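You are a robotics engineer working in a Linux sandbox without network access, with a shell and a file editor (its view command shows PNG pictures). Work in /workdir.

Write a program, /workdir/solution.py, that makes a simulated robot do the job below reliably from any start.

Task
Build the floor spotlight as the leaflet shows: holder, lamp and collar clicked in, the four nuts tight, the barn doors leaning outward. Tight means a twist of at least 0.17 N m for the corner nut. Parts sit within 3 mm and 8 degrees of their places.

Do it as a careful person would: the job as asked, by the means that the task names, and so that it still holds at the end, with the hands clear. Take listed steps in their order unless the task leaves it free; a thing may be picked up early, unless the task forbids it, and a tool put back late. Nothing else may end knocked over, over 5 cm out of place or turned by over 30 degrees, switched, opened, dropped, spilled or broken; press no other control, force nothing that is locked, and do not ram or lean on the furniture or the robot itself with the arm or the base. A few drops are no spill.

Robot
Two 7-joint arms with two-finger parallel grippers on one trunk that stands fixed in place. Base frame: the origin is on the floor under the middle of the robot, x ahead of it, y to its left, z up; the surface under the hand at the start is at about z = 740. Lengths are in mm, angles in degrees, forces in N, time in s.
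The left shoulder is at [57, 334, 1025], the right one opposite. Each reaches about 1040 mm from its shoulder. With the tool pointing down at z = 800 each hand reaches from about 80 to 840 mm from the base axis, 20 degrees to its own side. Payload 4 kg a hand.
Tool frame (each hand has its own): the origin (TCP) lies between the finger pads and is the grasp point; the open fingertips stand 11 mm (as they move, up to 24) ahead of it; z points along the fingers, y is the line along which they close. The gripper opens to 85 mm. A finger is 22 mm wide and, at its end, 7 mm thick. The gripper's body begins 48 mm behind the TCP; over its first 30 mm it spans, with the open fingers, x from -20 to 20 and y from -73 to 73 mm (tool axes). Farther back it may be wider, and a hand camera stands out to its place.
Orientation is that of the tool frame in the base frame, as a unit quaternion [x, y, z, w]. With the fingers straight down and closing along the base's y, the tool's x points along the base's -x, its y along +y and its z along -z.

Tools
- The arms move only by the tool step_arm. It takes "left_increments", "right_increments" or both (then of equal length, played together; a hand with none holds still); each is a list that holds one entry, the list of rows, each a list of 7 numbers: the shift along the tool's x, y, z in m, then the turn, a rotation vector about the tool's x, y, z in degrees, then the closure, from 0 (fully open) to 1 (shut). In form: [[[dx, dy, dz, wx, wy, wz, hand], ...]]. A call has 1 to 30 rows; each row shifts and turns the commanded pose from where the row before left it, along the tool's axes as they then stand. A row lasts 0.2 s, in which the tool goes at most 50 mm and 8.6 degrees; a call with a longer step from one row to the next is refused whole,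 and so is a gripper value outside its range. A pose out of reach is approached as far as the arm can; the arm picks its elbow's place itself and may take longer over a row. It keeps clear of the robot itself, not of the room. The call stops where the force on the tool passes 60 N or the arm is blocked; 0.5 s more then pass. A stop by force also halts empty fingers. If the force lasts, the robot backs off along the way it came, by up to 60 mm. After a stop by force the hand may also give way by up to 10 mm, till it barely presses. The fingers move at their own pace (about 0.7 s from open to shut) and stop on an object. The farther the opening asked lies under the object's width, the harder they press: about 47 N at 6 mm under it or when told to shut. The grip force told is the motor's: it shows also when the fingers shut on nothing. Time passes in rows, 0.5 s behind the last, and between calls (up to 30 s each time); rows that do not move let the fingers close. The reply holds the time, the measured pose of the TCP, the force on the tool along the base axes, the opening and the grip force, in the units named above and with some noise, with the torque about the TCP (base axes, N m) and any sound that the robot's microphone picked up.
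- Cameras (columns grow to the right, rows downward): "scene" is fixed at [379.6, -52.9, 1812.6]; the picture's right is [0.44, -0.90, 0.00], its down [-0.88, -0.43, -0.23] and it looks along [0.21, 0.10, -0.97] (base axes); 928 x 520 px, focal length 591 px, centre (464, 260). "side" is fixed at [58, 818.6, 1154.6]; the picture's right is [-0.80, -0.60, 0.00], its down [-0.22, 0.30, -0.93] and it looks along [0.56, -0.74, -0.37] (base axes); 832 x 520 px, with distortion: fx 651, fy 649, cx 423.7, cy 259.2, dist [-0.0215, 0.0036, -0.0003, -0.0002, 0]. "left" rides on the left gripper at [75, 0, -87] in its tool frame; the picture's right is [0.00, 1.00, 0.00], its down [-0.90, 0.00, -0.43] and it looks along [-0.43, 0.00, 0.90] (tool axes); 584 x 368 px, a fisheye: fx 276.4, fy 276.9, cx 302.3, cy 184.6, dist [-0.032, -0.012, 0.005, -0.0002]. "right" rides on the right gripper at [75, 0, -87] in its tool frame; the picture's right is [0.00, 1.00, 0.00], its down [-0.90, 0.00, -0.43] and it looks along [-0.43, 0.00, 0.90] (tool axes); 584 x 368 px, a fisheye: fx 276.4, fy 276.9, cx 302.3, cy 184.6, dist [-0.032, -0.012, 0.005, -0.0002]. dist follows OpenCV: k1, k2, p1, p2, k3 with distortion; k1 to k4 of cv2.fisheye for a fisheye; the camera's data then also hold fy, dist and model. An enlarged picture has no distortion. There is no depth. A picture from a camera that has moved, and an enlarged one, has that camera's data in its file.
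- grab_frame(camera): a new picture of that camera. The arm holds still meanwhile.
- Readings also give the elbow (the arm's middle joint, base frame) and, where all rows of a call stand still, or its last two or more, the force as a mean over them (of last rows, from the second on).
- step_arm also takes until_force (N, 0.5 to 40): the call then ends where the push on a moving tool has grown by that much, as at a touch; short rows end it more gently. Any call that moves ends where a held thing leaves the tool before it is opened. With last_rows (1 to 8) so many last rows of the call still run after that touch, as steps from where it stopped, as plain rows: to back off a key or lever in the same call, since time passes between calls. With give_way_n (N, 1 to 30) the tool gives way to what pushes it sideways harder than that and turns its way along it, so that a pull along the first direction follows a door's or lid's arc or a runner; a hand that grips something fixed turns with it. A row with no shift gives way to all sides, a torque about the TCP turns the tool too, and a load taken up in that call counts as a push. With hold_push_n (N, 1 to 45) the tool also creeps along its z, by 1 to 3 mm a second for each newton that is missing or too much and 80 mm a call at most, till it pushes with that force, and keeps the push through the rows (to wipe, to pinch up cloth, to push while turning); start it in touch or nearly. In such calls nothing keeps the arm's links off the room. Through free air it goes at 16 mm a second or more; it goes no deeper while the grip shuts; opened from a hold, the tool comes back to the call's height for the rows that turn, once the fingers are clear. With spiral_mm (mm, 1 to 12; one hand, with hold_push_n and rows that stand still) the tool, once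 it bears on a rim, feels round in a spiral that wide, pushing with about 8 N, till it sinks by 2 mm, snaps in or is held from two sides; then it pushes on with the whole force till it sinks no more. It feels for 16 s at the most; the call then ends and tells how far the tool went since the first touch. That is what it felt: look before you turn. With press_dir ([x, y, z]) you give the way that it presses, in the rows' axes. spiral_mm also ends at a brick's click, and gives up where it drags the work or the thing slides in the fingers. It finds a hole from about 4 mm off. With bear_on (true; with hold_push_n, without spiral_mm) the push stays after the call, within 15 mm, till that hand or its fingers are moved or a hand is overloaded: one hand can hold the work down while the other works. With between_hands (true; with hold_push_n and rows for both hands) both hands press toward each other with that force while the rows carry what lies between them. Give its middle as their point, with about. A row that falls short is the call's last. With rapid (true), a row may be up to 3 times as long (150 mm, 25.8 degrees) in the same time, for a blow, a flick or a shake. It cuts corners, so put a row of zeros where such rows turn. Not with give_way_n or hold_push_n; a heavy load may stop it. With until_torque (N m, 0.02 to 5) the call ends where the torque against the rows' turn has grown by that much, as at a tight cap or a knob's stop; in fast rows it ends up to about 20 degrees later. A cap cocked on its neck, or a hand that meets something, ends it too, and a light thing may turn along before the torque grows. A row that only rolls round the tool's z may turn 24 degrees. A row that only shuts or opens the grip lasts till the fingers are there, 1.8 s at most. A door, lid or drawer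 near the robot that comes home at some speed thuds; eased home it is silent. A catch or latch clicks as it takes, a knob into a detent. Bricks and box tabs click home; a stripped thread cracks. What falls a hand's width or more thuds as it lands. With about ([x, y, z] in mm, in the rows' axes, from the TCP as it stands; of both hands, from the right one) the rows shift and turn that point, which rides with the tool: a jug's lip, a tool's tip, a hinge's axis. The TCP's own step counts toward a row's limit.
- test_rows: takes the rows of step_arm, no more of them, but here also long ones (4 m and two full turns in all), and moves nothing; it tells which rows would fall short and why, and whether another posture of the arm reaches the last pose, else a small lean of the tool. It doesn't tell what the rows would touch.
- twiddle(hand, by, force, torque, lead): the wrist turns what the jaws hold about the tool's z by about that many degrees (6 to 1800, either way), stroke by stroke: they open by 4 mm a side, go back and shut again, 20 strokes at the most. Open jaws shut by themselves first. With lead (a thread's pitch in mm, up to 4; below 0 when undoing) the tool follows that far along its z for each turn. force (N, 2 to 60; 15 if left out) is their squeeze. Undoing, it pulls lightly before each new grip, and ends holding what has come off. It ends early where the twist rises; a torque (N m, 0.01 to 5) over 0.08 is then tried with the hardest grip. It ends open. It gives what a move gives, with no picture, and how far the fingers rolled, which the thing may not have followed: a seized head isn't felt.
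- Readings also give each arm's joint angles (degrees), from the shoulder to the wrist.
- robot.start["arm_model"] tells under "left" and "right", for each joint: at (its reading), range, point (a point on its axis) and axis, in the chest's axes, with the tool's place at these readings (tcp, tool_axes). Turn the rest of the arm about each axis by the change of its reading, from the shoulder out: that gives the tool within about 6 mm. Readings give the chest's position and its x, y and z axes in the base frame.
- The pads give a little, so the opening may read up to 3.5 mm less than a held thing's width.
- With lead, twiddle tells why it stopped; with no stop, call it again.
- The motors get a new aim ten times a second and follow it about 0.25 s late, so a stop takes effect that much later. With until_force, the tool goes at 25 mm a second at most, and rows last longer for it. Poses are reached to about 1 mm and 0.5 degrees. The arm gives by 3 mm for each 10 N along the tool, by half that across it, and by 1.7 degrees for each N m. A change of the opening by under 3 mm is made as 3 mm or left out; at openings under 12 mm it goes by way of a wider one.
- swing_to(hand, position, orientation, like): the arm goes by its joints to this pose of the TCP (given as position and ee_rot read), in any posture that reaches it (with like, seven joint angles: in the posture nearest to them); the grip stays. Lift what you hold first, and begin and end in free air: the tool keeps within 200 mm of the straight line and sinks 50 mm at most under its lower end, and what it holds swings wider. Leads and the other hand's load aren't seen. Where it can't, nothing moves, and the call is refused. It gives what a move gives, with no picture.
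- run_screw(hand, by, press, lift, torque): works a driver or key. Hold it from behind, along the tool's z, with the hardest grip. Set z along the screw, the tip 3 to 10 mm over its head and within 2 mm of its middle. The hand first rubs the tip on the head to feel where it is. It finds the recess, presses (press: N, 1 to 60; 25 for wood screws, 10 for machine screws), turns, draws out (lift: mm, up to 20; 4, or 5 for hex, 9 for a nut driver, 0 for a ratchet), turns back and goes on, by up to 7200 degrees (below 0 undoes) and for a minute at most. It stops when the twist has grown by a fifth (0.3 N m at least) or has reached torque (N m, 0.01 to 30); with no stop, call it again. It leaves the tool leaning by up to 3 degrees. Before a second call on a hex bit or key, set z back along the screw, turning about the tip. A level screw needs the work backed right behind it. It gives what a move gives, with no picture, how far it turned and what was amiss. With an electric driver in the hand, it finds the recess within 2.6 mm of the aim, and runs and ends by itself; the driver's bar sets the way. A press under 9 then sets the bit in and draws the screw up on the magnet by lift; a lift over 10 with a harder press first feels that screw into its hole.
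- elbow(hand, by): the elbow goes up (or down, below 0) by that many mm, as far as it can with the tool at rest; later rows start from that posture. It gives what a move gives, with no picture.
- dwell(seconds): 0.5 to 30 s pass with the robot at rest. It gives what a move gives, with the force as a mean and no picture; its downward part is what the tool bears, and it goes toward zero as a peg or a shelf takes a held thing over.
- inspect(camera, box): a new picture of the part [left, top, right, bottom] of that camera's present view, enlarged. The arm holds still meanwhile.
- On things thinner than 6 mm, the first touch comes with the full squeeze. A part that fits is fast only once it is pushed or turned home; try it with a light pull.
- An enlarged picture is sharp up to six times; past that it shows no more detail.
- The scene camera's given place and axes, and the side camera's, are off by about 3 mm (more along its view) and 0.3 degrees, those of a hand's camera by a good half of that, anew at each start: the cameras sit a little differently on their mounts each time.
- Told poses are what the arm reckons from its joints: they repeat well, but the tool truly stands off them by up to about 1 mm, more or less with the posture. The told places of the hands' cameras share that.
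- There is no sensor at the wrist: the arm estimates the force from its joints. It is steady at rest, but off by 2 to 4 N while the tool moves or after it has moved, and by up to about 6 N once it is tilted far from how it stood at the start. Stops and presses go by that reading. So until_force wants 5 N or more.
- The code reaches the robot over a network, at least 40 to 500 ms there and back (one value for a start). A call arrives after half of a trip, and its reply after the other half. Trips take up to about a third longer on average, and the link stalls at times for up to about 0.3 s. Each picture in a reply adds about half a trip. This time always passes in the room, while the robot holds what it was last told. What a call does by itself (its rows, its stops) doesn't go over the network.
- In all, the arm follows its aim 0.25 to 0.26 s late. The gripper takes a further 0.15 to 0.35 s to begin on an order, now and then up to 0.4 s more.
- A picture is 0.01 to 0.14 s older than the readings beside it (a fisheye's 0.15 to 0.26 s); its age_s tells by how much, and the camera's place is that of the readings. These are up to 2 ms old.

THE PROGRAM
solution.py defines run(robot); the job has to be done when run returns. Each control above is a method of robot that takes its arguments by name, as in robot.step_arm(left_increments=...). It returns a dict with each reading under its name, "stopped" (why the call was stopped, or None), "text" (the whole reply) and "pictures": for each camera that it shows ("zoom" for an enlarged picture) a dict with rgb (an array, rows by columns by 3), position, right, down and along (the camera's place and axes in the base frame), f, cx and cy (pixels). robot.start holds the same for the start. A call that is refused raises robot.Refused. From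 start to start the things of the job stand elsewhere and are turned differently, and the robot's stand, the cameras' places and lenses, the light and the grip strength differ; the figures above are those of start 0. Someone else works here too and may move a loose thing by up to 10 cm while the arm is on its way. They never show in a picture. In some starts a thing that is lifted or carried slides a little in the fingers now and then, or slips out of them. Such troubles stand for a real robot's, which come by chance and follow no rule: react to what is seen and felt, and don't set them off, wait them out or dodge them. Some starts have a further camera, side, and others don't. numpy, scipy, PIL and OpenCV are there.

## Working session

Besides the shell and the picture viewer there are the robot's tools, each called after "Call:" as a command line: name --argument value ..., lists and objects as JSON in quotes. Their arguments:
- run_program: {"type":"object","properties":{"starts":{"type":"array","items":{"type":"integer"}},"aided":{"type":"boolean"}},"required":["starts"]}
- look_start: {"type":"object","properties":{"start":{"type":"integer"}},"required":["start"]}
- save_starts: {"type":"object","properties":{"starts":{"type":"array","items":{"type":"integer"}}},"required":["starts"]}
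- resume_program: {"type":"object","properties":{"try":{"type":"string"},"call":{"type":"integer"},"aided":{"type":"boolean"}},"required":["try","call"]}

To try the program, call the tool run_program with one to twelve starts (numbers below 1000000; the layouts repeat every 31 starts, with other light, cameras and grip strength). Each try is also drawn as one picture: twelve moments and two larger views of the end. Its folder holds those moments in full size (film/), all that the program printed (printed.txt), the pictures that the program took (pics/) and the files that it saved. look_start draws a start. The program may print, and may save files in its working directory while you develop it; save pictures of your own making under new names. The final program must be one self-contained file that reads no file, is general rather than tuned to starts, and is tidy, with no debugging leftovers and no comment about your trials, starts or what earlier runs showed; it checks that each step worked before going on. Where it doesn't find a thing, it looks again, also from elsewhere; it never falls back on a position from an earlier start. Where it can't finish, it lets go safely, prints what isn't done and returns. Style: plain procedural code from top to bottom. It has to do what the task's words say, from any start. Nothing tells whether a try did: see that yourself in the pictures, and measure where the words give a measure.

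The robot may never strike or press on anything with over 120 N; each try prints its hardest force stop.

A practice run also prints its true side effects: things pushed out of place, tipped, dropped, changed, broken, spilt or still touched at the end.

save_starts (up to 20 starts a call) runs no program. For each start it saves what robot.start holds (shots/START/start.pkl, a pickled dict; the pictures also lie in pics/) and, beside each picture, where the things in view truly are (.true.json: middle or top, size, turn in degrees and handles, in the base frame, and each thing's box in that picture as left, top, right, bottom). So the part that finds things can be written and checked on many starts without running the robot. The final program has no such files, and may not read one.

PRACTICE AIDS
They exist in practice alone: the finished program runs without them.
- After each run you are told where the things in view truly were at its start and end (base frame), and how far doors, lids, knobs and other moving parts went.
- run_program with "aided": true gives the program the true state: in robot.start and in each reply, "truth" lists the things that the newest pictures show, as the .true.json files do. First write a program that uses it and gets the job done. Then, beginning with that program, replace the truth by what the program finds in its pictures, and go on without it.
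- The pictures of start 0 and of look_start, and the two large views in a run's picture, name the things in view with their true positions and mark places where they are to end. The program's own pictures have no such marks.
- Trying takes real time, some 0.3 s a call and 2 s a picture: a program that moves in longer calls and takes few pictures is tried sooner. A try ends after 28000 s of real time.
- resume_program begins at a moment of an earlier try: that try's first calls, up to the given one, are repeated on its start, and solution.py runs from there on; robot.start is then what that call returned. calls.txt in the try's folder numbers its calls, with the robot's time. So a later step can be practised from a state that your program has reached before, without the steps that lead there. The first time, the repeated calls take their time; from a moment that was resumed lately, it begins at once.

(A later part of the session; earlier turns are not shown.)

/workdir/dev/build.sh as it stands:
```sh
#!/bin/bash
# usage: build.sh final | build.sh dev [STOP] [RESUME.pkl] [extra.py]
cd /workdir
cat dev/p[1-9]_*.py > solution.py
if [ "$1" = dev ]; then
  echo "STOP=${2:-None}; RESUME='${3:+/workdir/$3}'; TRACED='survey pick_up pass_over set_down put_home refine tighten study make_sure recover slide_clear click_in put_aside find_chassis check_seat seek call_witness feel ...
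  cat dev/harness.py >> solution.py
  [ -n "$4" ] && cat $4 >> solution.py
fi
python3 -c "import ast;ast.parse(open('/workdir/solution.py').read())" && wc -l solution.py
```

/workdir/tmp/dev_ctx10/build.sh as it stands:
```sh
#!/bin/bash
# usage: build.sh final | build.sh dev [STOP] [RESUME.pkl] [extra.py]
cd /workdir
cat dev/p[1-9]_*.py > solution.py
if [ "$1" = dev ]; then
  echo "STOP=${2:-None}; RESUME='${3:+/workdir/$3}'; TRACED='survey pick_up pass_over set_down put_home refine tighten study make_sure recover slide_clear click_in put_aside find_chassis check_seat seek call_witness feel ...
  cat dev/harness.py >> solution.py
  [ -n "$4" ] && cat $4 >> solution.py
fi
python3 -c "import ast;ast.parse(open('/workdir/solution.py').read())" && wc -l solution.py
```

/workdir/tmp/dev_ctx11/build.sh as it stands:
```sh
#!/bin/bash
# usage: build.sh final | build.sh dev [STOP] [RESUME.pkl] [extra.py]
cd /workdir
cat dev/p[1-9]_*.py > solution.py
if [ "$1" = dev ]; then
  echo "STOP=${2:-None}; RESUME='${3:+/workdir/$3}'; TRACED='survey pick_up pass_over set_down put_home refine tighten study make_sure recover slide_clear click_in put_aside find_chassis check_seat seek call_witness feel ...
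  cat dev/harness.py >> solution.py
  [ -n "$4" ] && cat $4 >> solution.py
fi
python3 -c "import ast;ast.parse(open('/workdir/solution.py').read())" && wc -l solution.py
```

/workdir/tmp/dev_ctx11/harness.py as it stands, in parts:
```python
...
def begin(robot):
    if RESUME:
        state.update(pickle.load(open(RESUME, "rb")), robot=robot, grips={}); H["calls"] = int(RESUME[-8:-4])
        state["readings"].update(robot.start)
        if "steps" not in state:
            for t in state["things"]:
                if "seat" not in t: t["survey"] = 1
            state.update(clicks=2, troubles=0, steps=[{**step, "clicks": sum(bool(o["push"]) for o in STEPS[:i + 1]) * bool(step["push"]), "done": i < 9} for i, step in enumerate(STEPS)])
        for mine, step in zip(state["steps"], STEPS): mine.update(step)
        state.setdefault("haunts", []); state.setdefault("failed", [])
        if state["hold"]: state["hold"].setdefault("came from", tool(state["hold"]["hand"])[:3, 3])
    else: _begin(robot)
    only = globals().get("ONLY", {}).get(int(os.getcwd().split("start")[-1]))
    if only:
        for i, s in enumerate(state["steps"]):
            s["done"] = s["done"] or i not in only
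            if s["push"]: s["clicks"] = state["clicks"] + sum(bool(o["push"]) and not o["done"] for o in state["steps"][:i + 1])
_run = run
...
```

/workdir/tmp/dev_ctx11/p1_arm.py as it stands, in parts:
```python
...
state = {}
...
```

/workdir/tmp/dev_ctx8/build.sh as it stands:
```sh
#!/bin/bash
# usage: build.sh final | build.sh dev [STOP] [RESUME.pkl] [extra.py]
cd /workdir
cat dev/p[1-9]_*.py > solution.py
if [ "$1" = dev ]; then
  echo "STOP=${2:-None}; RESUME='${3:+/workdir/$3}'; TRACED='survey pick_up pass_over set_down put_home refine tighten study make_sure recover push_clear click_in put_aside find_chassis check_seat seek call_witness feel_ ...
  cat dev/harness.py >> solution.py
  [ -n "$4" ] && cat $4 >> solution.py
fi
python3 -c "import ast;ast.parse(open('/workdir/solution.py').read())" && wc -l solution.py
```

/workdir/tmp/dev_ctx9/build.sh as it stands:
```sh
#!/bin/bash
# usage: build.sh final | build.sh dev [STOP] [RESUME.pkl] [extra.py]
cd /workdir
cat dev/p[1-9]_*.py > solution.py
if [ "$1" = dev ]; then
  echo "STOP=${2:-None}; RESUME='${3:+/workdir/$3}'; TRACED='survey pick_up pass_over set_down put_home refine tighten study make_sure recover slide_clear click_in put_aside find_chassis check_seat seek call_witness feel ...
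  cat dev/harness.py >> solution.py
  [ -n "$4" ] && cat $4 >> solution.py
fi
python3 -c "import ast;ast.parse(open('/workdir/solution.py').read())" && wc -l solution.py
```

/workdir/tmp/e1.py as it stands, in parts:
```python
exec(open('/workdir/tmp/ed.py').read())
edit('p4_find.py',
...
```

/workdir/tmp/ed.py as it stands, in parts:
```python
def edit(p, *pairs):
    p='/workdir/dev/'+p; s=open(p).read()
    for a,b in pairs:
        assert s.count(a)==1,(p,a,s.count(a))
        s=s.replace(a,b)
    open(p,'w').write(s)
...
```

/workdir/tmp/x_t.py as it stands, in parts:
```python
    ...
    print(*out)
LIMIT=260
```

```bash
cd /workdir && python3 -c "
import numpy as np; print(np.random.default_rng(249).random(4))"; grep -c DROP runs/040_start249/log.txt; python3 - <<'E'
exec(open('/workdir/tmp/ed.py').read())
edit('harness.py',('''            if s["push"]: s["clicks"] = state''','''            if s["push"]: s["clicks"] = 0 if s["done"] and "part" not in s else state'''),('state.setdefault("haunts", []);','state.setdefault("look at", []); state.setdefault("haunts", []);'))
E
sed -i 's/^LIMIT=260/LIMIT=200/' tmp/x_t.py; dev/build.sh dev "" "" tmp/x_t.py
```

```text
[0.94911658 0.98318234 0.93650913 0.03981564]
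0
2559 solution.py
```

Call:
run_program --starts '[252]' --aided true

```text
start 252: the program ran to its end; ended at 279 s after 191 calls; force stops 0; side effects: none; picture: runs/041_start252/film.png
truly, at the start (base frame, mm): spotlight chassis middle [537.0, 258.0, 806.0], turned -59.0 degrees; reflector middle [501.0, 590.0, 755.0], turned -54.0 degrees; spill ring middle [457.0, 679.0, 750.0], turned 133.0 degrees; louvred panel middle [402.0, 389.0, 786.0], turned -75.0 degrees; plain panel middle [443.0, 400.0, 786.0], turned -75.0 degrees; louvred panel middle [483.0, 411.0, 786.0], turned -75.0 degrees; plain panel middle [524.0, 422.0, 786.0], turned -75.0 degrees; lens mount middle [565.0, 43.0, 747.0], turned -153.0 degrees; stepped lens middle [593.0, -159.0, 749.0], turned 165.0 degrees; amber filter middle [602.0, -70.0, 752.0], turned -166.0 degrees; barn door leaf middle [359.0, 332.0, 744.0], turned -132.0 degrees; barn door leaf middle [330.0, 613.0, 744.0], turned -145.0 degrees; barn door leaf middle [664.0, 561.0, 744.0], turned -3.0 degrees; barn door leaf middle [560.0, 485.0, 744.0], turned 175.0 degrees; lamp holder middle [350.0, 422.0, 752.0], turned -58.0 degrees; lamp capsule middle [675.0, 298.0, 747.0], turned -114.0 degrees
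truly, at the end (base frame, mm): spotlight chassis middle [537.0, 258.0, 806.0], turned -59.0 degrees; reflector middle [501.0, 590.0, 755.0], turned -54.0 degrees; spill ring middle [457.0, 679.0, 750.0], turned 133.0 degrees; louvred panel middle [402.0, 389.0, 786.0], turned -75.0 degrees; plain panel middle [443.0, 400.0, 786.0], turned -75.0 degrees; louvred panel middle [483.0, 411.0, 786.0], turned -75.0 degrees; plain panel middle [524.0, 422.0, 786.0], turned -75.0 degrees; lens mount middle [565.0, 43.0, 747.0], turned -153.0 degrees; stepped lens middle [593.0, -159.0, 749.0], turned 165.0 degrees; amber filter middle [602.0, -70.0, 752.0], turned -166.0 degrees; barn door leaf middle [359.0, 332.0, 744.0], turned -132.0 degrees; barn door leaf middle [330.0, 613.0, 744.0], turned -145.0 degrees; barn door leaf middle [664.0, 561.0, 744.0], turned -3.0 degrees; barn door leaf middle [560.0, 485.0, 744.0], turned 175.0 degrees; lamp holder middle [435.0, 245.0, 752.0], turned -58.0 degrees; lamp capsule middle [675.0, 298.0, 747.0], turned -114.0 degrees
holde:1FAIL#181
Not done: holder, reflector, ring, louvred panel, plain panel, mount
calls 191 sim 279 real 226 cpu 38 steps 14
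```

```bash
cd /workdir && grep -E "!!|  > |Error" runs/041_start252/log.txt | tr -s ' ' | cut -c1-40 | tr '\n' ';'; dev/build.sh dev "" "" tmp/x_s.py
```

```text
 > find_chassis #12 t11 real9; > survey #12 t11 real9; > refine #34 t54 real42; > pick_up #36 t55 real44; !! pick_up the holder is not where it w; > recover #41 t60 real48; > study #42 t63 real49; > make_sure #55 t75 real60; > study #55 t75 real60; > refine #71 t93 real73; > pick_up #73 t94 real74; > put_home #84 t107 real86; !! DROP holder d115 z172 #86; !! put_home dropped; > recover #88 t112 real91; !! recover the holder is not where it w; > recover #90 t116 real94; > study #91 t119 real96; > study #104 t131 real113; > make_sure #117 t151 real131; > study #117 t151 real131; > make_sure #136 t183 real158; > study #136 t183 real158; > refine #160 t229 real188; > refine #167 t240 real196; > pick_up #169 t242 real198; > put_aside #181 t260 real212; > set_down #181 t260 real212;2558 solution.py
```

Call:
run_program --starts '[249,252,255,258,273,250,251,257,259,263,274,277]' --aided true

```text
start 249: the program ran to its end; ended at 3449 s after 1966 calls; force stops 0; side effects: sp panel3 was dropped, not set down; sp plate was dropped, not set down; sp panel2 was dropped, not set down; picture: runs/042_start249/film.png
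truly, at the start (base frame, mm): spotlight chassis middle [539.0, -51.0, 806.0], turned -112.0 degrees; reflector middle [709.0, 243.0, 755.0], turned 104.0 degrees; spill ring middle [868.0, 90.0, 750.0], turned 41.0 degrees; louvred panel middle [527.0, 113.0, 786.0], turned -103.0 degrees; plain panel middle [568.0, 103.0, 786.0], turned -103.0 degrees; louvred panel middle [609.0, 93.0, 786.0], turned -103.0 degrees; plain panel middle [650.0, 84.0, 786.0], turned -103.0 degrees; lens mount middle [637.0, -296.0, 755.0], turned -104.0 degrees; stepped lens middle [673.0, -421.0, 749.0], turned -148.0 degrees; amber filter middle [512.0, -380.0, 752.0], turned 143.0 degrees; barn door leaf middle [551.0, 340.0, 744.0], turned -140.0 degrees; barn door leaf middle [753.0, 380.0, 744.0], turned 49.0 degrees; barn door leaf middle [842.0, 239.0, 744.0], turned 171.0 degrees; barn door leaf middle [727.0, 44.0, 742.0], turned 27.0 degrees; lamp holder middle [677.0, -64.0, 752.0], turned 13.0 degrees; lamp capsule middle [532.0, 182.0, 747.0], turned -75.0 degrees
truly, at the end (base frame, mm): 
holde:0 refle:0 lamp:0 ring:0 louvr:1 plain:0 mount:1FAIL#1962
Not done: mount
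calls 1966 sim 3449 real 3662 cpu 415 steps 19

start 252: the program ran to its end; ended at 3063 s after 1868 calls; force stops 0; side effects: none; picture: runs/042_start252/film.png
truly, at the start (base frame, mm): spotlight chassis middle [537.0, 258.0, 806.0], turned -59.0 degrees; reflector middle [501.0, 590.0, 755.0], turned -54.0 degrees; spill ring middle [457.0, 679.0, 750.0], turned 133.0 degrees; louvred panel middle [402.0, 389.0, 786.0], turned -75.0 degrees; plain panel middle [443.0, 400.0, 786.0], turned -75.0 degrees; louvred panel middle [483.0, 411.0, 786.0], turned -75.0 degrees; plain panel middle [524.0, 422.0, 786.0], turned -75.0 degrees; lens mount middle [565.0, 43.0, 747.0], turned -153.0 degrees; stepped lens middle [593.0, -159.0, 749.0], turned 165.0 degrees; amber filter middle [602.0, -70.0, 752.0], turned -166.0 degrees; barn door leaf middle [359.0, 332.0, 744.0], turned -132.0 degrees; barn door leaf middle [330.0, 613.0, 744.0], turned -145.0 degrees; barn door leaf middle [664.0, 561.0, 744.0], turned -3.0 degrees; barn door leaf middle [560.0, 485.0, 744.0], turned 175.0 degrees; lamp holder middle [350.0, 422.0, 752.0], turned -58.0 degrees; lamp capsule middle [675.0, 298.0, 747.0], turned -114.0 degrees
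truly, at the end (base frame, mm): spotlight chassis middle [537.0, 258.0, 806.0], turned -59.0 degrees; reflector middle [537.0, 259.0, 789.0], turned -121.0 degrees; spill ring middle [538.0, 259.0, 808.0], turned -41.0 degrees; louvred panel middle [401.0, 389.0, 786.0], turned -75.0 degrees; plain panel middle [443.0, 400.0, 786.0], turned -75.0 degrees; louvred panel middle [576.0, 281.0, 814.0], turned -59.0 degrees; plain panel middle [514.0, 297.0, 837.0], turned 31.0 degrees; lens mount middle [385.0, 278.0, 752.0], turned 97.0 degrees; stepped lens middle [593.0, -159.0, 749.0], turned 165.0 degrees; amber filter middle [602.0, -70.0, 752.0], turned -166.0 degrees; barn door leaf middle [362.0, 336.0, 747.0], turned -135.0 degrees; barn door leaf middle [330.0, 613.0, 744.0], turned -145.0 degrees; barn door leaf middle [664.0, 561.0, 744.0], turned -3.0 degrees; barn door leaf middle [564.0, 495.0, 744.0], turned 176.0 degrees; lamp holder middle [496.0, 284.0, 786.0], turned 3.0 degrees; lamp capsule middle [675.0, 298.0, 747.0], turned -114.0 degrees
holde:7FAIL#679 refle:0 ring:0 louvr:0 plain:12FAIL#1637 mount:0FAIL#1863
Not done: holder, plain panel, mount
calls 1868 sim 3063 real 4009 cpu 647 steps 17

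start 255: the program ran to its end; ended at 3136 s after 1803 calls; force stops 0; side effects: none; picture: runs/042_start255/film.png
truly, at the start (base frame, mm): spotlight chassis middle [594.0, -31.0, 806.0], turned -173.0 degrees; reflector middle [533.0, 431.0, 755.0], turned -76.0 degrees; spill ring middle [430.0, 174.0, 750.0], turned -152.0 degrees; louvred panel middle [492.0, 146.0, 786.0], turned -78.0 degrees; plain panel middle [533.0, 155.0, 786.0], turned -78.0 degrees; louvred panel middle [575.0, 164.0, 786.0], turned -78.0 degrees; plain panel middle [616.0, 172.0, 786.0], turned -78.0 degrees; lens mount middle [775.0, -180.0, 755.0], turned -78.0 degrees; stepped lens middle [655.0, -193.0, 749.0], turned -20.0 degrees; amber filter middle [543.0, -370.0, 752.0], turned 37.0 degrees; barn door leaf middle [602.0, 300.0, 747.0], turned -77.0 degrees; barn door leaf middle [726.0, 383.0, 744.0], turned -45.0 degrees; barn door leaf middle [612.0, 400.0, 744.0], turned -134.0 degrees; barn door leaf middle [410.0, 366.0, 744.0], turned -69.0 degrees; lamp holder middle [788.0, 103.0, 752.0], turned -125.0 degrees; lamp capsule middle [822.0, -44.0, 747.0], turned 5.0 degrees
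truly, at the end (base frame, mm): spotlight chassis middle [594.0, -31.0, 806.0], turned -173.0 degrees; reflector middle [593.0, -31.0, 789.0], turned -1.0 degrees; spill ring middle [430.0, 174.0, 750.0], turned -152.0 degrees; louvred panel middle [600.0, -76.0, 814.0], turned 7.0 degrees; plain panel middle [638.0, -26.0, 814.0], turned -83.0 degrees; louvred panel middle [669.0, 75.0, 749.0], turned -11.0 degrees; plain panel middle [668.0, 100.0, 741.0], turned 142.0 degrees; lens mount middle [745.0, 127.0, 748.0], turned 142.0 degrees; stepped lens middle [655.0, -193.0, 749.0], turned -20.0 degrees; amber filter middle [543.0, -370.0, 752.0], turned 37.0 degrees; barn door leaf middle [602.0, 300.0, 747.0], turned -77.0 degrees; barn door leaf middle [726.0, 383.0, 744.0], turned -45.0 degrees; barn door leaf middle [612.0, 400.0, 744.0], turned -134.0 degrees; barn door leaf middle [410.0, 366.0, 744.0], turned -69.0 degrees; lamp holder middle [594.0, -31.0, 786.0], turned 26.0 degrees; lamp capsule middle [594.0, -31.0, 809.0], turned -3.0 degrees
holde:0 refle:5FAIL#818 lamp:1 louvr:3 plain:0 mount:0FAIL#1800
Not done: reflector, mount
calls 1803 sim 3136 real 4005 cpu 750 steps 18

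start 258: the program ran to its end; ended at 2762 s after 1517 calls; force stops 0; side effects: none; picture: runs/042_start258/film.png
truly, at the start (base frame, mm): spotlight chassis middle [611.0, 157.0, 806.0], turned -177.0 degrees; reflector middle [834.0, 412.0, 755.0], turned 22.0 degrees; spill ring middle [422.0, 350.0, 750.0], turned -116.0 degrees; louvred panel middle [489.0, 316.0, 786.0], turned -87.0 degrees; plain panel middle [531.0, 319.0, 786.0], turned -87.0 degrees; louvred panel middle [573.0, 321.0, 786.0], turned -87.0 degrees; plain panel middle [615.0, 323.0, 786.0], turned -87.0 degrees; lens mount middle [745.0, -64.0, 754.0], turned 29.0 degrees; stepped lens middle [794.0, -265.0, 749.0], turned -123.0 degrees; amber filter middle [555.0, -223.0, 752.0], turned 142.0 degrees; barn door leaf middle [666.0, 336.0, 746.0], turned 85.0 degrees; barn door leaf middle [756.0, 583.0, 744.0], turned 1.0 degrees; barn door leaf middle [431.0, 217.0, 744.0], turned -54.0 degrees; barn door leaf middle [549.0, 608.0, 744.0], turned 2.0 degrees; lamp holder middle [738.0, 512.0, 752.0], turned -56.0 degrees; lamp capsule middle [794.0, 267.0, 747.0], turned -172.0 degrees
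truly, at the end (base frame, mm): 
holde:10FAIL#234 refle:8FAIL#1237 louvr:0 plain:0FAIL#1513
Not done: holder, reflector, plain panel, mount
calls 1517 sim 2762 real 4014 cpu 1136 steps 16

start 273: the program ran to its end; ended at 2888 s after 1334 calls; force stops 0; side effects: sp holder on the floor; picture: runs/042_start273/film.png
truly, at the start (base frame, mm): spotlight chassis middle [583.0, -38.0, 806.0], turned -165.0 degrees; reflector middle [647.0, 354.0, 755.0], turned -105.0 degrees; spill ring middle [806.0, 315.0, 750.0], turned -164.0 degrees; louvred panel middle [567.0, 145.0, 786.0], turned -96.0 degrees; plain panel middle [609.0, 141.0, 786.0], turned -96.0 degrees; louvred panel middle [651.0, 136.0, 786.0], turned -96.0 degrees; plain panel middle [692.0, 131.0, 786.0], turned -96.0 degrees; lens mount middle [745.0, -281.0, 754.0], turned -96.0 degrees; stepped lens middle [488.0, -450.0, 749.0], turned -161.0 degrees; amber filter middle [562.0, -305.0, 752.0], turned -84.0 degrees; barn door leaf middle [823.0, 40.0, 744.0], turned 10.0 degrees; barn door leaf middle [721.0, 463.0, 744.0], turned 168.0 degrees; barn door leaf middle [509.0, 180.0, 746.0], turned 55.0 degrees; barn door leaf middle [814.0, -63.0, 744.0], turned -92.0 degrees; lamp holder middle [611.0, 213.0, 752.0], turned 170.0 degrees; lamp capsule middle [851.0, 129.0, 747.0], turned -52.0 degrees
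truly, at the end (base frame, mm): spotlight chassis middle [583.0, -38.0, 806.0], turned -165.0 degrees; reflector middle [586.0, -52.0, 789.0], turned -12.0 degrees; spill ring middle [806.0, 315.0, 750.0], turned -164.0 degrees; louvred panel middle [594.0, -81.0, 814.0], turned -165.0 degrees; plain panel middle [626.0, -26.0, 814.0], turned -75.0 degrees; louvred panel middle [650.0, 139.0, 786.0], turned -96.0 degrees; plain panel middle [798.0, -71.0, 744.0], turned -113.0 degrees; lens mount middle [578.0, -229.0, 750.0], turned 98.0 degrees; stepped lens middle [488.0, -450.0, 749.0], turned -161.0 degrees; amber filter middle [562.0, -305.0, 752.0], turned -84.0 degrees; barn door leaf middle [823.0, 40.0, 744.0], turned 10.0 degrees; barn door leaf middle [721.0, 463.0, 744.0], turned 168.0 degrees; barn door leaf middle [509.0, 180.0, 746.0], turned 55.0 degrees; barn door leaf middle [827.0, -64.0, 744.0], turned -103.0 degrees; lamp holder middle [1336.0, -1498.0, 12.0], turned 91.0 degrees; lamp capsule middle [851.0, 129.0, 747.0], turned -52.0 degrees
holde:10FAIL#400 refle:4FAIL#930 louvr:0 plain:3 mount:0FAIL#1331
Not done: holder, reflector, mount
calls 1334 sim 2888 real 4034 cpu 1026 steps 17

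start 250: the program ran to its end; ended at 1954 s after 1407 calls; force stops 0; side effects: none; picture: runs/042_start250/film.png
truly, at the start (base frame, mm): spotlight chassis middle [626.0, 67.0, 806.0], turned 0.0 degrees; reflector middle [739.0, 401.0, 755.0], turned 107.0 degrees; spill ring middle [817.0, 491.0, 750.0], turned -177.0 degrees; louvred panel middle [499.0, 295.0, 786.0], turned -97.0 degrees; plain panel middle [541.0, 290.0, 786.0], turned -97.0 degrees; louvred panel middle [582.0, 284.0, 786.0], turned -97.0 degrees; plain panel middle [624.0, 279.0, 786.0], turned -97.0 degrees; lens mount middle [608.0, -119.0, 755.0], turned -115.0 degrees; stepped lens middle [428.0, 17.0, 749.0], turned -172.0 degrees; amber filter middle [419.0, -217.0, 752.0], turned 166.0 degrees; barn door leaf middle [649.0, 443.0, 747.0], turned 43.0 degrees; barn door leaf middle [536.0, 480.0, 742.0], turned -72.0 degrees; barn door leaf middle [754.0, 246.0, 744.0], turned 57.0 degrees; barn door leaf middle [581.0, 558.0, 744.0], turned 166.0 degrees; lamp holder middle [648.0, 370.0, 752.0], turned 0.0 degrees; lamp capsule middle [683.0, 583.0, 747.0], turned 84.0 degrees
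truly, at the end (base frame, mm): spotlight chassis middle [626.0, 67.0, 806.0], turned 1.0 degrees; reflector middle [739.0, 401.0, 755.0], turned 107.0 degrees; spill ring middle [817.0, 491.0, 750.0], turned -177.0 degrees; louvred panel middle [499.0, 295.0, 786.0], turned -97.0 degrees; plain panel middle [541.0, 290.0, 786.0], turned -97.0 degrees; louvred panel middle [582.0, 284.0, 786.0], turned -97.0 degrees; plain panel middle [624.0, 279.0, 786.0], turned -97.0 degrees; lens mount middle [626.0, 67.0, 861.0], turned -89.0 degrees; stepped lens middle [445.0, 40.0, 749.0], turned -168.0 degrees; amber filter middle [419.0, -217.0, 752.0], turned 166.0 degrees; barn door leaf middle [649.0, 443.0, 747.0], turned 43.0 degrees; barn door leaf middle [536.0, 480.0, 742.0], turned -72.0 degrees; barn door leaf middle [754.0, 246.0, 744.0], turned 57.0 degrees; barn door leaf middle [581.0, 558.0, 744.0], turned 166.0 degrees; lamp holder middle [648.0, 370.0, 752.0], turned 0.0 degrees; lamp capsule middle [683.0, 583.0, 747.0], turned 84.0 degrees
mount:0 nut:0 nut:0 lens:8FAIL#970 colla:8FAIL#1394
Not done: lens, collar, filter, leaf, leaf, leaf
calls 1407 sim 1954 real 2339 cpu 119 steps 14

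start 251: the program ran to its end; ended at 2465 s after 1700 calls; force stops 0; side effects: none; picture: runs/042_start251/film.png
truly, at the start (base frame, mm): spotlight chassis middle [519.0, 363.0, 806.0], turned -50.0 degrees; reflector middle [571.0, 571.0, 755.0], turned 69.0 degrees; spill ring middle [459.0, 755.0, 750.0], turned 172.0 degrees; louvred panel middle [371.0, 544.0, 786.0], turned -59.0 degrees; plain panel middle [407.0, 565.0, 786.0], turned -59.0 degrees; louvred panel middle [443.0, 587.0, 786.0], turned -59.0 degrees; plain panel middle [479.0, 608.0, 786.0], turned -59.0 degrees; lens mount middle [765.0, 341.0, 755.0], turned 36.0 degrees; stepped lens middle [683.0, 67.0, 749.0], turned 102.0 degrees; amber filter middle [708.0, 195.0, 752.0], turned -13.0 degrees; barn door leaf middle [431.0, 479.0, 744.0], turned 26.0 degrees; barn door leaf middle [287.0, 570.0, 744.0], turned -42.0 degrees; barn door leaf middle [559.0, 796.0, 744.0], turned -30.0 degrees; barn door leaf middle [328.0, 796.0, 744.0], turned -18.0 degrees; lamp holder middle [577.0, 892.0, 752.0], turned 127.0 degrees; lamp capsule middle [393.0, 661.0, 752.0], turned -66.0 degrees
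truly, at the end (base frame, mm): spotlight chassis middle [520.0, 363.0, 806.0], turned -50.0 degrees; reflector middle [571.0, 571.0, 755.0], turned 69.0 degrees; spill ring middle [459.0, 755.0, 750.0], turned 172.0 degrees; louvred panel middle [371.0, 544.0, 786.0], turned -59.0 degrees; plain panel middle [407.0, 565.0, 786.0], turned -59.0 degrees; louvred panel middle [443.0, 587.0, 786.0], turned -59.0 degrees; plain panel middle [479.0, 608.0, 786.0], turned -59.0 degrees; lens mount middle [520.0, 363.0, 861.0], turned -140.0 degrees; stepped lens middle [520.0, 363.0, 870.0], turned 52.0 degrees; amber filter middle [520.0, 363.0, 892.0], turned -49.0 degrees; barn door leaf middle [490.0, 398.0, 901.0], turned 41.0 degrees; barn door leaf middle [287.0, 570.0, 744.0], turned -42.0 degrees; barn door leaf middle [485.0, 333.0, 901.0], turned 131.0 degrees; barn door leaf middle [555.0, 392.0, 901.0], turned -49.0 degrees; lamp holder middle [577.0, 892.0, 752.0], turned 127.0 degrees; lamp capsule middle [393.0, 661.0, 752.0], turned -66.0 degrees
mount:2 nut:0 nut:0 lens:0 colla:1 filte:0 leaf:0 leaf:0 leaf:2
The spotlight is built.
calls 1700 sim 2465 real 2816 cpu 213 steps 20

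start 257: the program ran to its end; ended at 1435 s after 888 calls; force stops 0; side effects: sp collar on the floor; picture: runs/042_start257/film.png
truly, at the start (base frame, mm): spotlight chassis middle [572.0, 193.0, 806.0], turned 105.0 degrees; reflector middle [619.0, 589.0, 755.0], turned 7.0 degrees; spill ring middle [528.0, 584.0, 750.0], turned -51.0 degrees; louvred panel middle [427.0, 341.0, 786.0], turned -84.0 degrees; plain panel middle [469.0, 346.0, 786.0], turned -84.0 degrees; louvred panel middle [511.0, 350.0, 786.0], turned -84.0 degrees; plain panel middle [553.0, 354.0, 786.0], turned -84.0 degrees; lens mount middle [689.0, -36.0, 753.0], turned 147.0 degrees; stepped lens middle [386.0, 201.0, 749.0], turned 16.0 degrees; amber filter middle [458.0, -10.0, 752.0], turned 34.0 degrees; barn door leaf middle [399.0, 493.0, 755.0], turned -175.0 degrees; barn door leaf middle [432.0, 593.0, 744.0], turned 84.0 degrees; barn door leaf middle [329.0, 380.0, 744.0], turned 2.0 degrees; barn door leaf middle [470.0, 483.0, 759.0], turned -87.0 degrees; lamp holder middle [583.0, 444.0, 752.0], turned -60.0 degrees; lamp capsule middle [448.0, 244.0, 747.0], turned -149.0 degrees
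truly, at the end (base frame, mm): spotlight chassis middle [571.0, 193.0, 806.0], turned 105.0 degrees; reflector middle [619.0, 589.0, 755.0], turned 7.0 degrees; spill ring middle [528.0, 584.0, 750.0], turned -51.0 degrees; louvred panel middle [427.0, 341.0, 786.0], turned -84.0 degrees; plain panel middle [469.0, 346.0, 786.0], turned -84.0 degrees; louvred panel middle [511.0, 350.0, 786.0], turned -84.0 degrees; plain panel middle [553.0, 354.0, 786.0], turned -84.0 degrees; lens mount middle [571.0, 194.0, 861.0], turned -165.0 degrees; stepped lens middle [571.0, 194.0, 870.0], turned 118.0 degrees; amber filter middle [458.0, -10.0, 752.0], turned 34.0 degrees; barn door leaf middle [399.0, 493.0, 755.0], turned -175.0 degrees; barn door leaf middle [432.0, 593.0, 744.0], turned 84.0 degrees; barn door leaf middle [329.0, 380.0, 744.0], turned 2.0 degrees; barn door leaf middle [470.0, 483.0, 759.0], turned -87.0 degrees; lamp holder middle [583.0, 444.0, 752.0], turned -60.0 degrees; lamp capsule middle [448.0, 244.0, 747.0], turned -149.0 degrees
mount:0 nut:1 nut:0 lens:0 colla:8FAIL#884
Not done: collar, filter, leaf, leaf, leaf
calls 888 sim 1435 real 1934 cpu 255 steps 15

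start 259: the program ran to its end; ended at 2858 s after 1766 calls; force stops 0; side effects: sp lens on the floor; picture: runs/042_start259/film.png
truly, at the start (base frame, mm): spotlight chassis middle [568.0, -62.0, 806.0], turned 170.0 degrees; reflector middle [634.0, 190.0, 755.0], turned -148.0 degrees; spill ring middle [449.0, 284.0, 750.0], turned 164.0 degrees; louvred panel middle [464.0, 82.0, 786.0], turned -90.0 degrees; plain panel middle [506.0, 82.0, 786.0], turned -90.0 degrees; louvred panel middle [548.0, 82.0, 786.0], turned -90.0 degrees; plain panel middle [590.0, 82.0, 786.0], turned -90.0 degrees; lens mount middle [640.0, -251.0, 754.0], turned 105.0 degrees; stepped lens middle [727.0, -387.0, 749.0], turned -80.0 degrees; amber filter middle [434.0, -300.0, 752.0], turned 175.0 degrees; barn door leaf middle [397.0, -60.0, 744.0], turned -67.0 degrees; barn door leaf middle [701.0, 389.0, 744.0], turned -99.0 degrees; barn door leaf middle [763.0, 293.0, 744.0], turned -120.0 degrees; barn door leaf middle [627.0, 295.0, 744.0], turned -83.0 degrees; lamp holder middle [450.0, -235.0, 752.0], turned 114.0 degrees; lamp capsule middle [721.0, 59.0, 747.0], turned 172.0 degrees
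truly, at the end (base frame, mm): spotlight chassis middle [567.0, -61.0, 806.0], turned 169.0 degrees; reflector middle [634.0, 190.0, 755.0], turned -148.0 degrees; spill ring middle [449.0, 284.0, 750.0], turned 164.0 degrees; louvred panel middle [464.0, 84.0, 786.0], turned -90.0 degrees; plain panel middle [506.0, 83.0, 786.0], turned -90.0 degrees; louvred panel middle [548.0, 82.0, 786.0], turned -90.0 degrees; plain panel middle [591.0, 83.0, 786.0], turned -90.0 degrees; lens mount middle [568.0, -61.0, 861.0], turned 170.0 degrees; stepped lens middle [2446.0, 54.0, 27.0], turned 174.0 degrees; amber filter middle [568.0, -61.0, 880.0], turned 170.0 degrees; barn door leaf middle [560.0, -106.0, 901.0], turned 170.0 degrees; barn door leaf middle [675.0, 307.0, 749.0], turned -87.0 degrees; barn door leaf middle [763.0, 293.0, 744.0], turned -120.0 degrees; barn door leaf middle [634.0, 285.0, 744.0], turned -77.0 degrees; lamp holder middle [450.0, -235.0, 752.0], turned 114.0 degrees; lamp capsule middle [721.0, 59.0, 747.0], turned 172.0 degrees
mount:0 nut:0 nut:0 lens:8FAIL#772 colla:2 filte:8FAIL#1509 leaf:0 leaf:0FAIL#1758
Not done: lens, filter, leaf, leaf
calls 1766 sim 2858 real 4025 cpu 717 steps 16

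start 263: the program ran to its end; ended at 2427 s after 1572 calls; force stops 0; side effects: none; picture: runs/042_start263/film.png
truly, at the start (base frame, mm): spotlight chassis middle [548.0, 36.0, 806.0], turned -84.0 degrees; reflector middle [674.0, 362.0, 755.0], turned 28.0 degrees; spill ring middle [380.0, 450.0, 750.0], turned 148.0 degrees; louvred panel middle [450.0, 228.0, 786.0], turned -90.0 degrees; plain panel middle [492.0, 228.0, 786.0], turned -90.0 degrees; louvred panel middle [534.0, 228.0, 786.0], turned -90.0 degrees; plain panel middle [576.0, 228.0, 786.0], turned -90.0 degrees; lens mount middle [595.0, -144.0, 755.0], turned -98.0 degrees; stepped lens middle [405.0, 5.0, 749.0], turned -171.0 degrees; amber filter middle [462.0, -269.0, 752.0], turned 95.0 degrees; barn door leaf middle [700.0, 538.0, 744.0], turned -20.0 degrees; barn door leaf middle [375.0, 91.0, 744.0], turned -91.0 degrees; barn door leaf middle [783.0, 355.0, 744.0], turned 144.0 degrees; barn door leaf middle [719.0, 67.0, 744.0], turned 63.0 degrees; lamp holder middle [549.0, 470.0, 752.0], turned 12.0 degrees; lamp capsule middle [587.0, 304.0, 747.0], turned -131.0 degrees
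truly, at the end (base frame, mm): spotlight chassis middle [548.0, 36.0, 806.0], turned -84.0 degrees; reflector middle [674.0, 362.0, 755.0], turned 28.0 degrees; spill ring middle [380.0, 450.0, 750.0], turned 148.0 degrees; louvred panel middle [450.0, 228.0, 786.0], turned -90.0 degrees; plain panel middle [492.0, 228.0, 786.0], turned -90.0 degrees; louvred panel middle [534.0, 228.0, 786.0], turned -90.0 degrees; plain panel middle [576.0, 228.0, 786.0], turned -90.0 degrees; lens mount middle [548.0, 36.0, 861.0], turned -83.0 degrees; stepped lens middle [549.0, 36.0, 870.0], turned -107.0 degrees; amber filter middle [549.0, 36.0, 892.0], turned -83.0 degrees; barn door leaf middle [594.0, 41.0, 901.0], turned -83.0 degrees; barn door leaf middle [535.0, -64.0, 748.0], turned -97.0 degrees; barn door leaf middle [542.0, 82.0, 901.0], turned 7.0 degrees; barn door leaf middle [503.0, 30.0, 901.0], turned 97.0 degrees; lamp holder middle [549.0, 470.0, 752.0], turned 12.0 degrees; lamp capsule middle [587.0, 304.0, 747.0], turned -131.0 degrees
mount:0 nut:0 nut:4 lens:0 colla:0 filte:0 leaf:0 leaf:0 leaf:0
The spotlight is built.
calls 1572 sim 2427 real 2991 cpu 321 steps 20

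start 274: the program ran to its end; ended at 1765 s after 1176 calls; force stops 0; side effects: none; picture: runs/042_start274/film.png
truly, at the start (base frame, mm): spotlight chassis middle [612.0, 143.0, 806.0], turned -129.0 degrees; reflector middle [689.0, 427.0, 755.0], turned 125.0 degrees; spill ring middle [834.0, 432.0, 750.0], turned -37.0 degrees; louvred panel middle [472.0, 306.0, 786.0], turned -86.0 degrees; plain panel middle [514.0, 309.0, 786.0], turned -86.0 degrees; louvred panel middle [555.0, 312.0, 786.0], turned -86.0 degrees; plain panel middle [597.0, 315.0, 786.0], turned -86.0 degrees; lens mount middle [694.0, -60.0, 755.0], turned -84.0 degrees; stepped lens middle [478.0, -38.0, 749.0], turned -93.0 degrees; amber filter middle [636.0, -334.0, 752.0], turned -40.0 degrees; barn door leaf middle [447.0, 157.0, 744.0], turned 59.0 degrees; barn door leaf middle [801.0, 535.0, 744.0], turned -30.0 degrees; barn door leaf middle [495.0, 570.0, 744.0], turned -154.0 degrees; barn door leaf middle [426.0, 210.0, 748.0], turned 5.0 degrees; lamp holder middle [749.0, 274.0, 752.0], turned -12.0 degrees; lamp capsule middle [647.0, 511.0, 747.0], turned 178.0 degrees
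truly, at the end (base frame, mm): spotlight chassis middle [612.0, 143.0, 806.0], turned -129.0 degrees; reflector middle [689.0, 427.0, 755.0], turned 125.0 degrees; spill ring middle [834.0, 432.0, 750.0], turned -37.0 degrees; louvred panel middle [472.0, 306.0, 786.0], turned -86.0 degrees; plain panel middle [514.0, 309.0, 786.0], turned -86.0 degrees; louvred panel middle [555.0, 312.0, 786.0], turned -86.0 degrees; plain panel middle [597.0, 315.0, 786.0], turned -86.0 degrees; lens mount middle [611.0, 143.0, 861.0], turned -39.0 degrees; stepped lens middle [612.0, 144.0, 870.0], turned 68.0 degrees; amber filter middle [612.0, 143.0, 892.0], turned -129.0 degrees; barn door leaf middle [576.0, 173.0, 901.0], turned 51.0 degrees; barn door leaf middle [801.0, 535.0, 744.0], turned -30.0 degrees; barn door leaf middle [647.0, 115.0, 901.0], turned -129.0 degrees; barn door leaf middle [640.0, 179.0, 901.0], turned -39.0 degrees; lamp holder middle [749.0, 274.0, 752.0], turned -12.0 degrees; lamp capsule middle [647.0, 511.0, 747.0], turned 178.0 degrees
mount:0 nut:0 nut:0 lens:0 colla:0 filte:0 leaf:0 leaf:0 leaf:0
The spotlight is built.
calls 1176 sim 1765 real 1953 cpu 123 steps 20

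start 277: the program ran to its end; ended at 2420 s after 1346 calls; force stops 5, the hardest at 72 N; side effects: sp base on the floor; sp plate on the floor; picture: runs/042_start277/film.png
truly, at the start (base frame, mm): spotlight chassis middle [577.0, -114.0, 806.0], turned 179.0 degrees; reflector middle [818.0, 159.0, 755.0], turned -25.0 degrees; spill ring middle [855.0, 297.0, 750.0], turned 1.0 degrees; louvred panel middle [565.0, 54.0, 786.0], turned -98.0 degrees; plain panel middle [607.0, 48.0, 786.0], turned -98.0 degrees; louvred panel middle [648.0, 42.0, 786.0], turned -98.0 degrees; plain panel middle [690.0, 37.0, 786.0], turned -98.0 degrees; lens mount middle [744.0, -361.0, 755.0], turned 8.0 degrees; stepped lens middle [859.0, -474.0, 749.0], turned -72.0 degrees; amber filter middle [471.0, -358.0, 752.0], turned -42.0 degrees; barn door leaf middle [501.0, 225.0, 744.0], turned -126.0 degrees; barn door leaf middle [599.0, 312.0, 744.0], turned -127.0 degrees; barn door leaf middle [684.0, 341.0, 744.0], turned 177.0 degrees; barn door leaf middle [813.0, 78.0, 752.0], turned -170.0 degrees; lamp holder middle [741.0, -70.0, 752.0], turned 117.0 degrees; lamp capsule middle [783.0, -211.0, 747.0], turned 122.0 degrees
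truly, at the end (base frame, mm): spotlight chassis middle [329.0, -118.0, 82.0], turned -60.0 degrees; reflector middle [818.0, 159.0, 755.0], turned -25.0 degrees; spill ring middle [855.0, 297.0, 750.0], turned 1.0 degrees; louvred panel middle [566.0, 58.0, 786.0], turned -98.0 degrees; plain panel middle [607.0, 48.0, 786.0], turned -98.0 degrees; louvred panel middle [648.0, 42.0, 786.0], turned -98.0 degrees; plain panel middle [690.0, 37.0, 786.0], turned -98.0 degrees; lens mount middle [342.0, -164.0, 53.0], turned 117.0 degrees; stepped lens middle [680.0, -439.0, 749.0], turned -72.0 degrees; amber filter middle [471.0, -358.0, 752.0], turned -42.0 degrees; barn door leaf middle [501.0, 225.0, 744.0], turned -126.0 degrees; barn door leaf middle [599.0, 312.0, 744.0], turned -127.0 degrees; barn door leaf middle [684.0, 341.0, 744.0], turned 177.0 degrees; barn door leaf middle [813.0, 78.0, 752.0], turned -170.0 degrees; lamp holder middle [741.0, -70.0, 752.0], turned 117.0 degrees; lamp capsule middle [783.0, -211.0, 747.0], turned 122.0 degrees
mount:0 nut:0 nut:7FAIL#1212 lens:0FAIL#1343
Not done: nut, lens, collar, filter, leaf, leaf, leaf
calls 1346 sim 2420 real 4030 cpu 568 steps 13
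```

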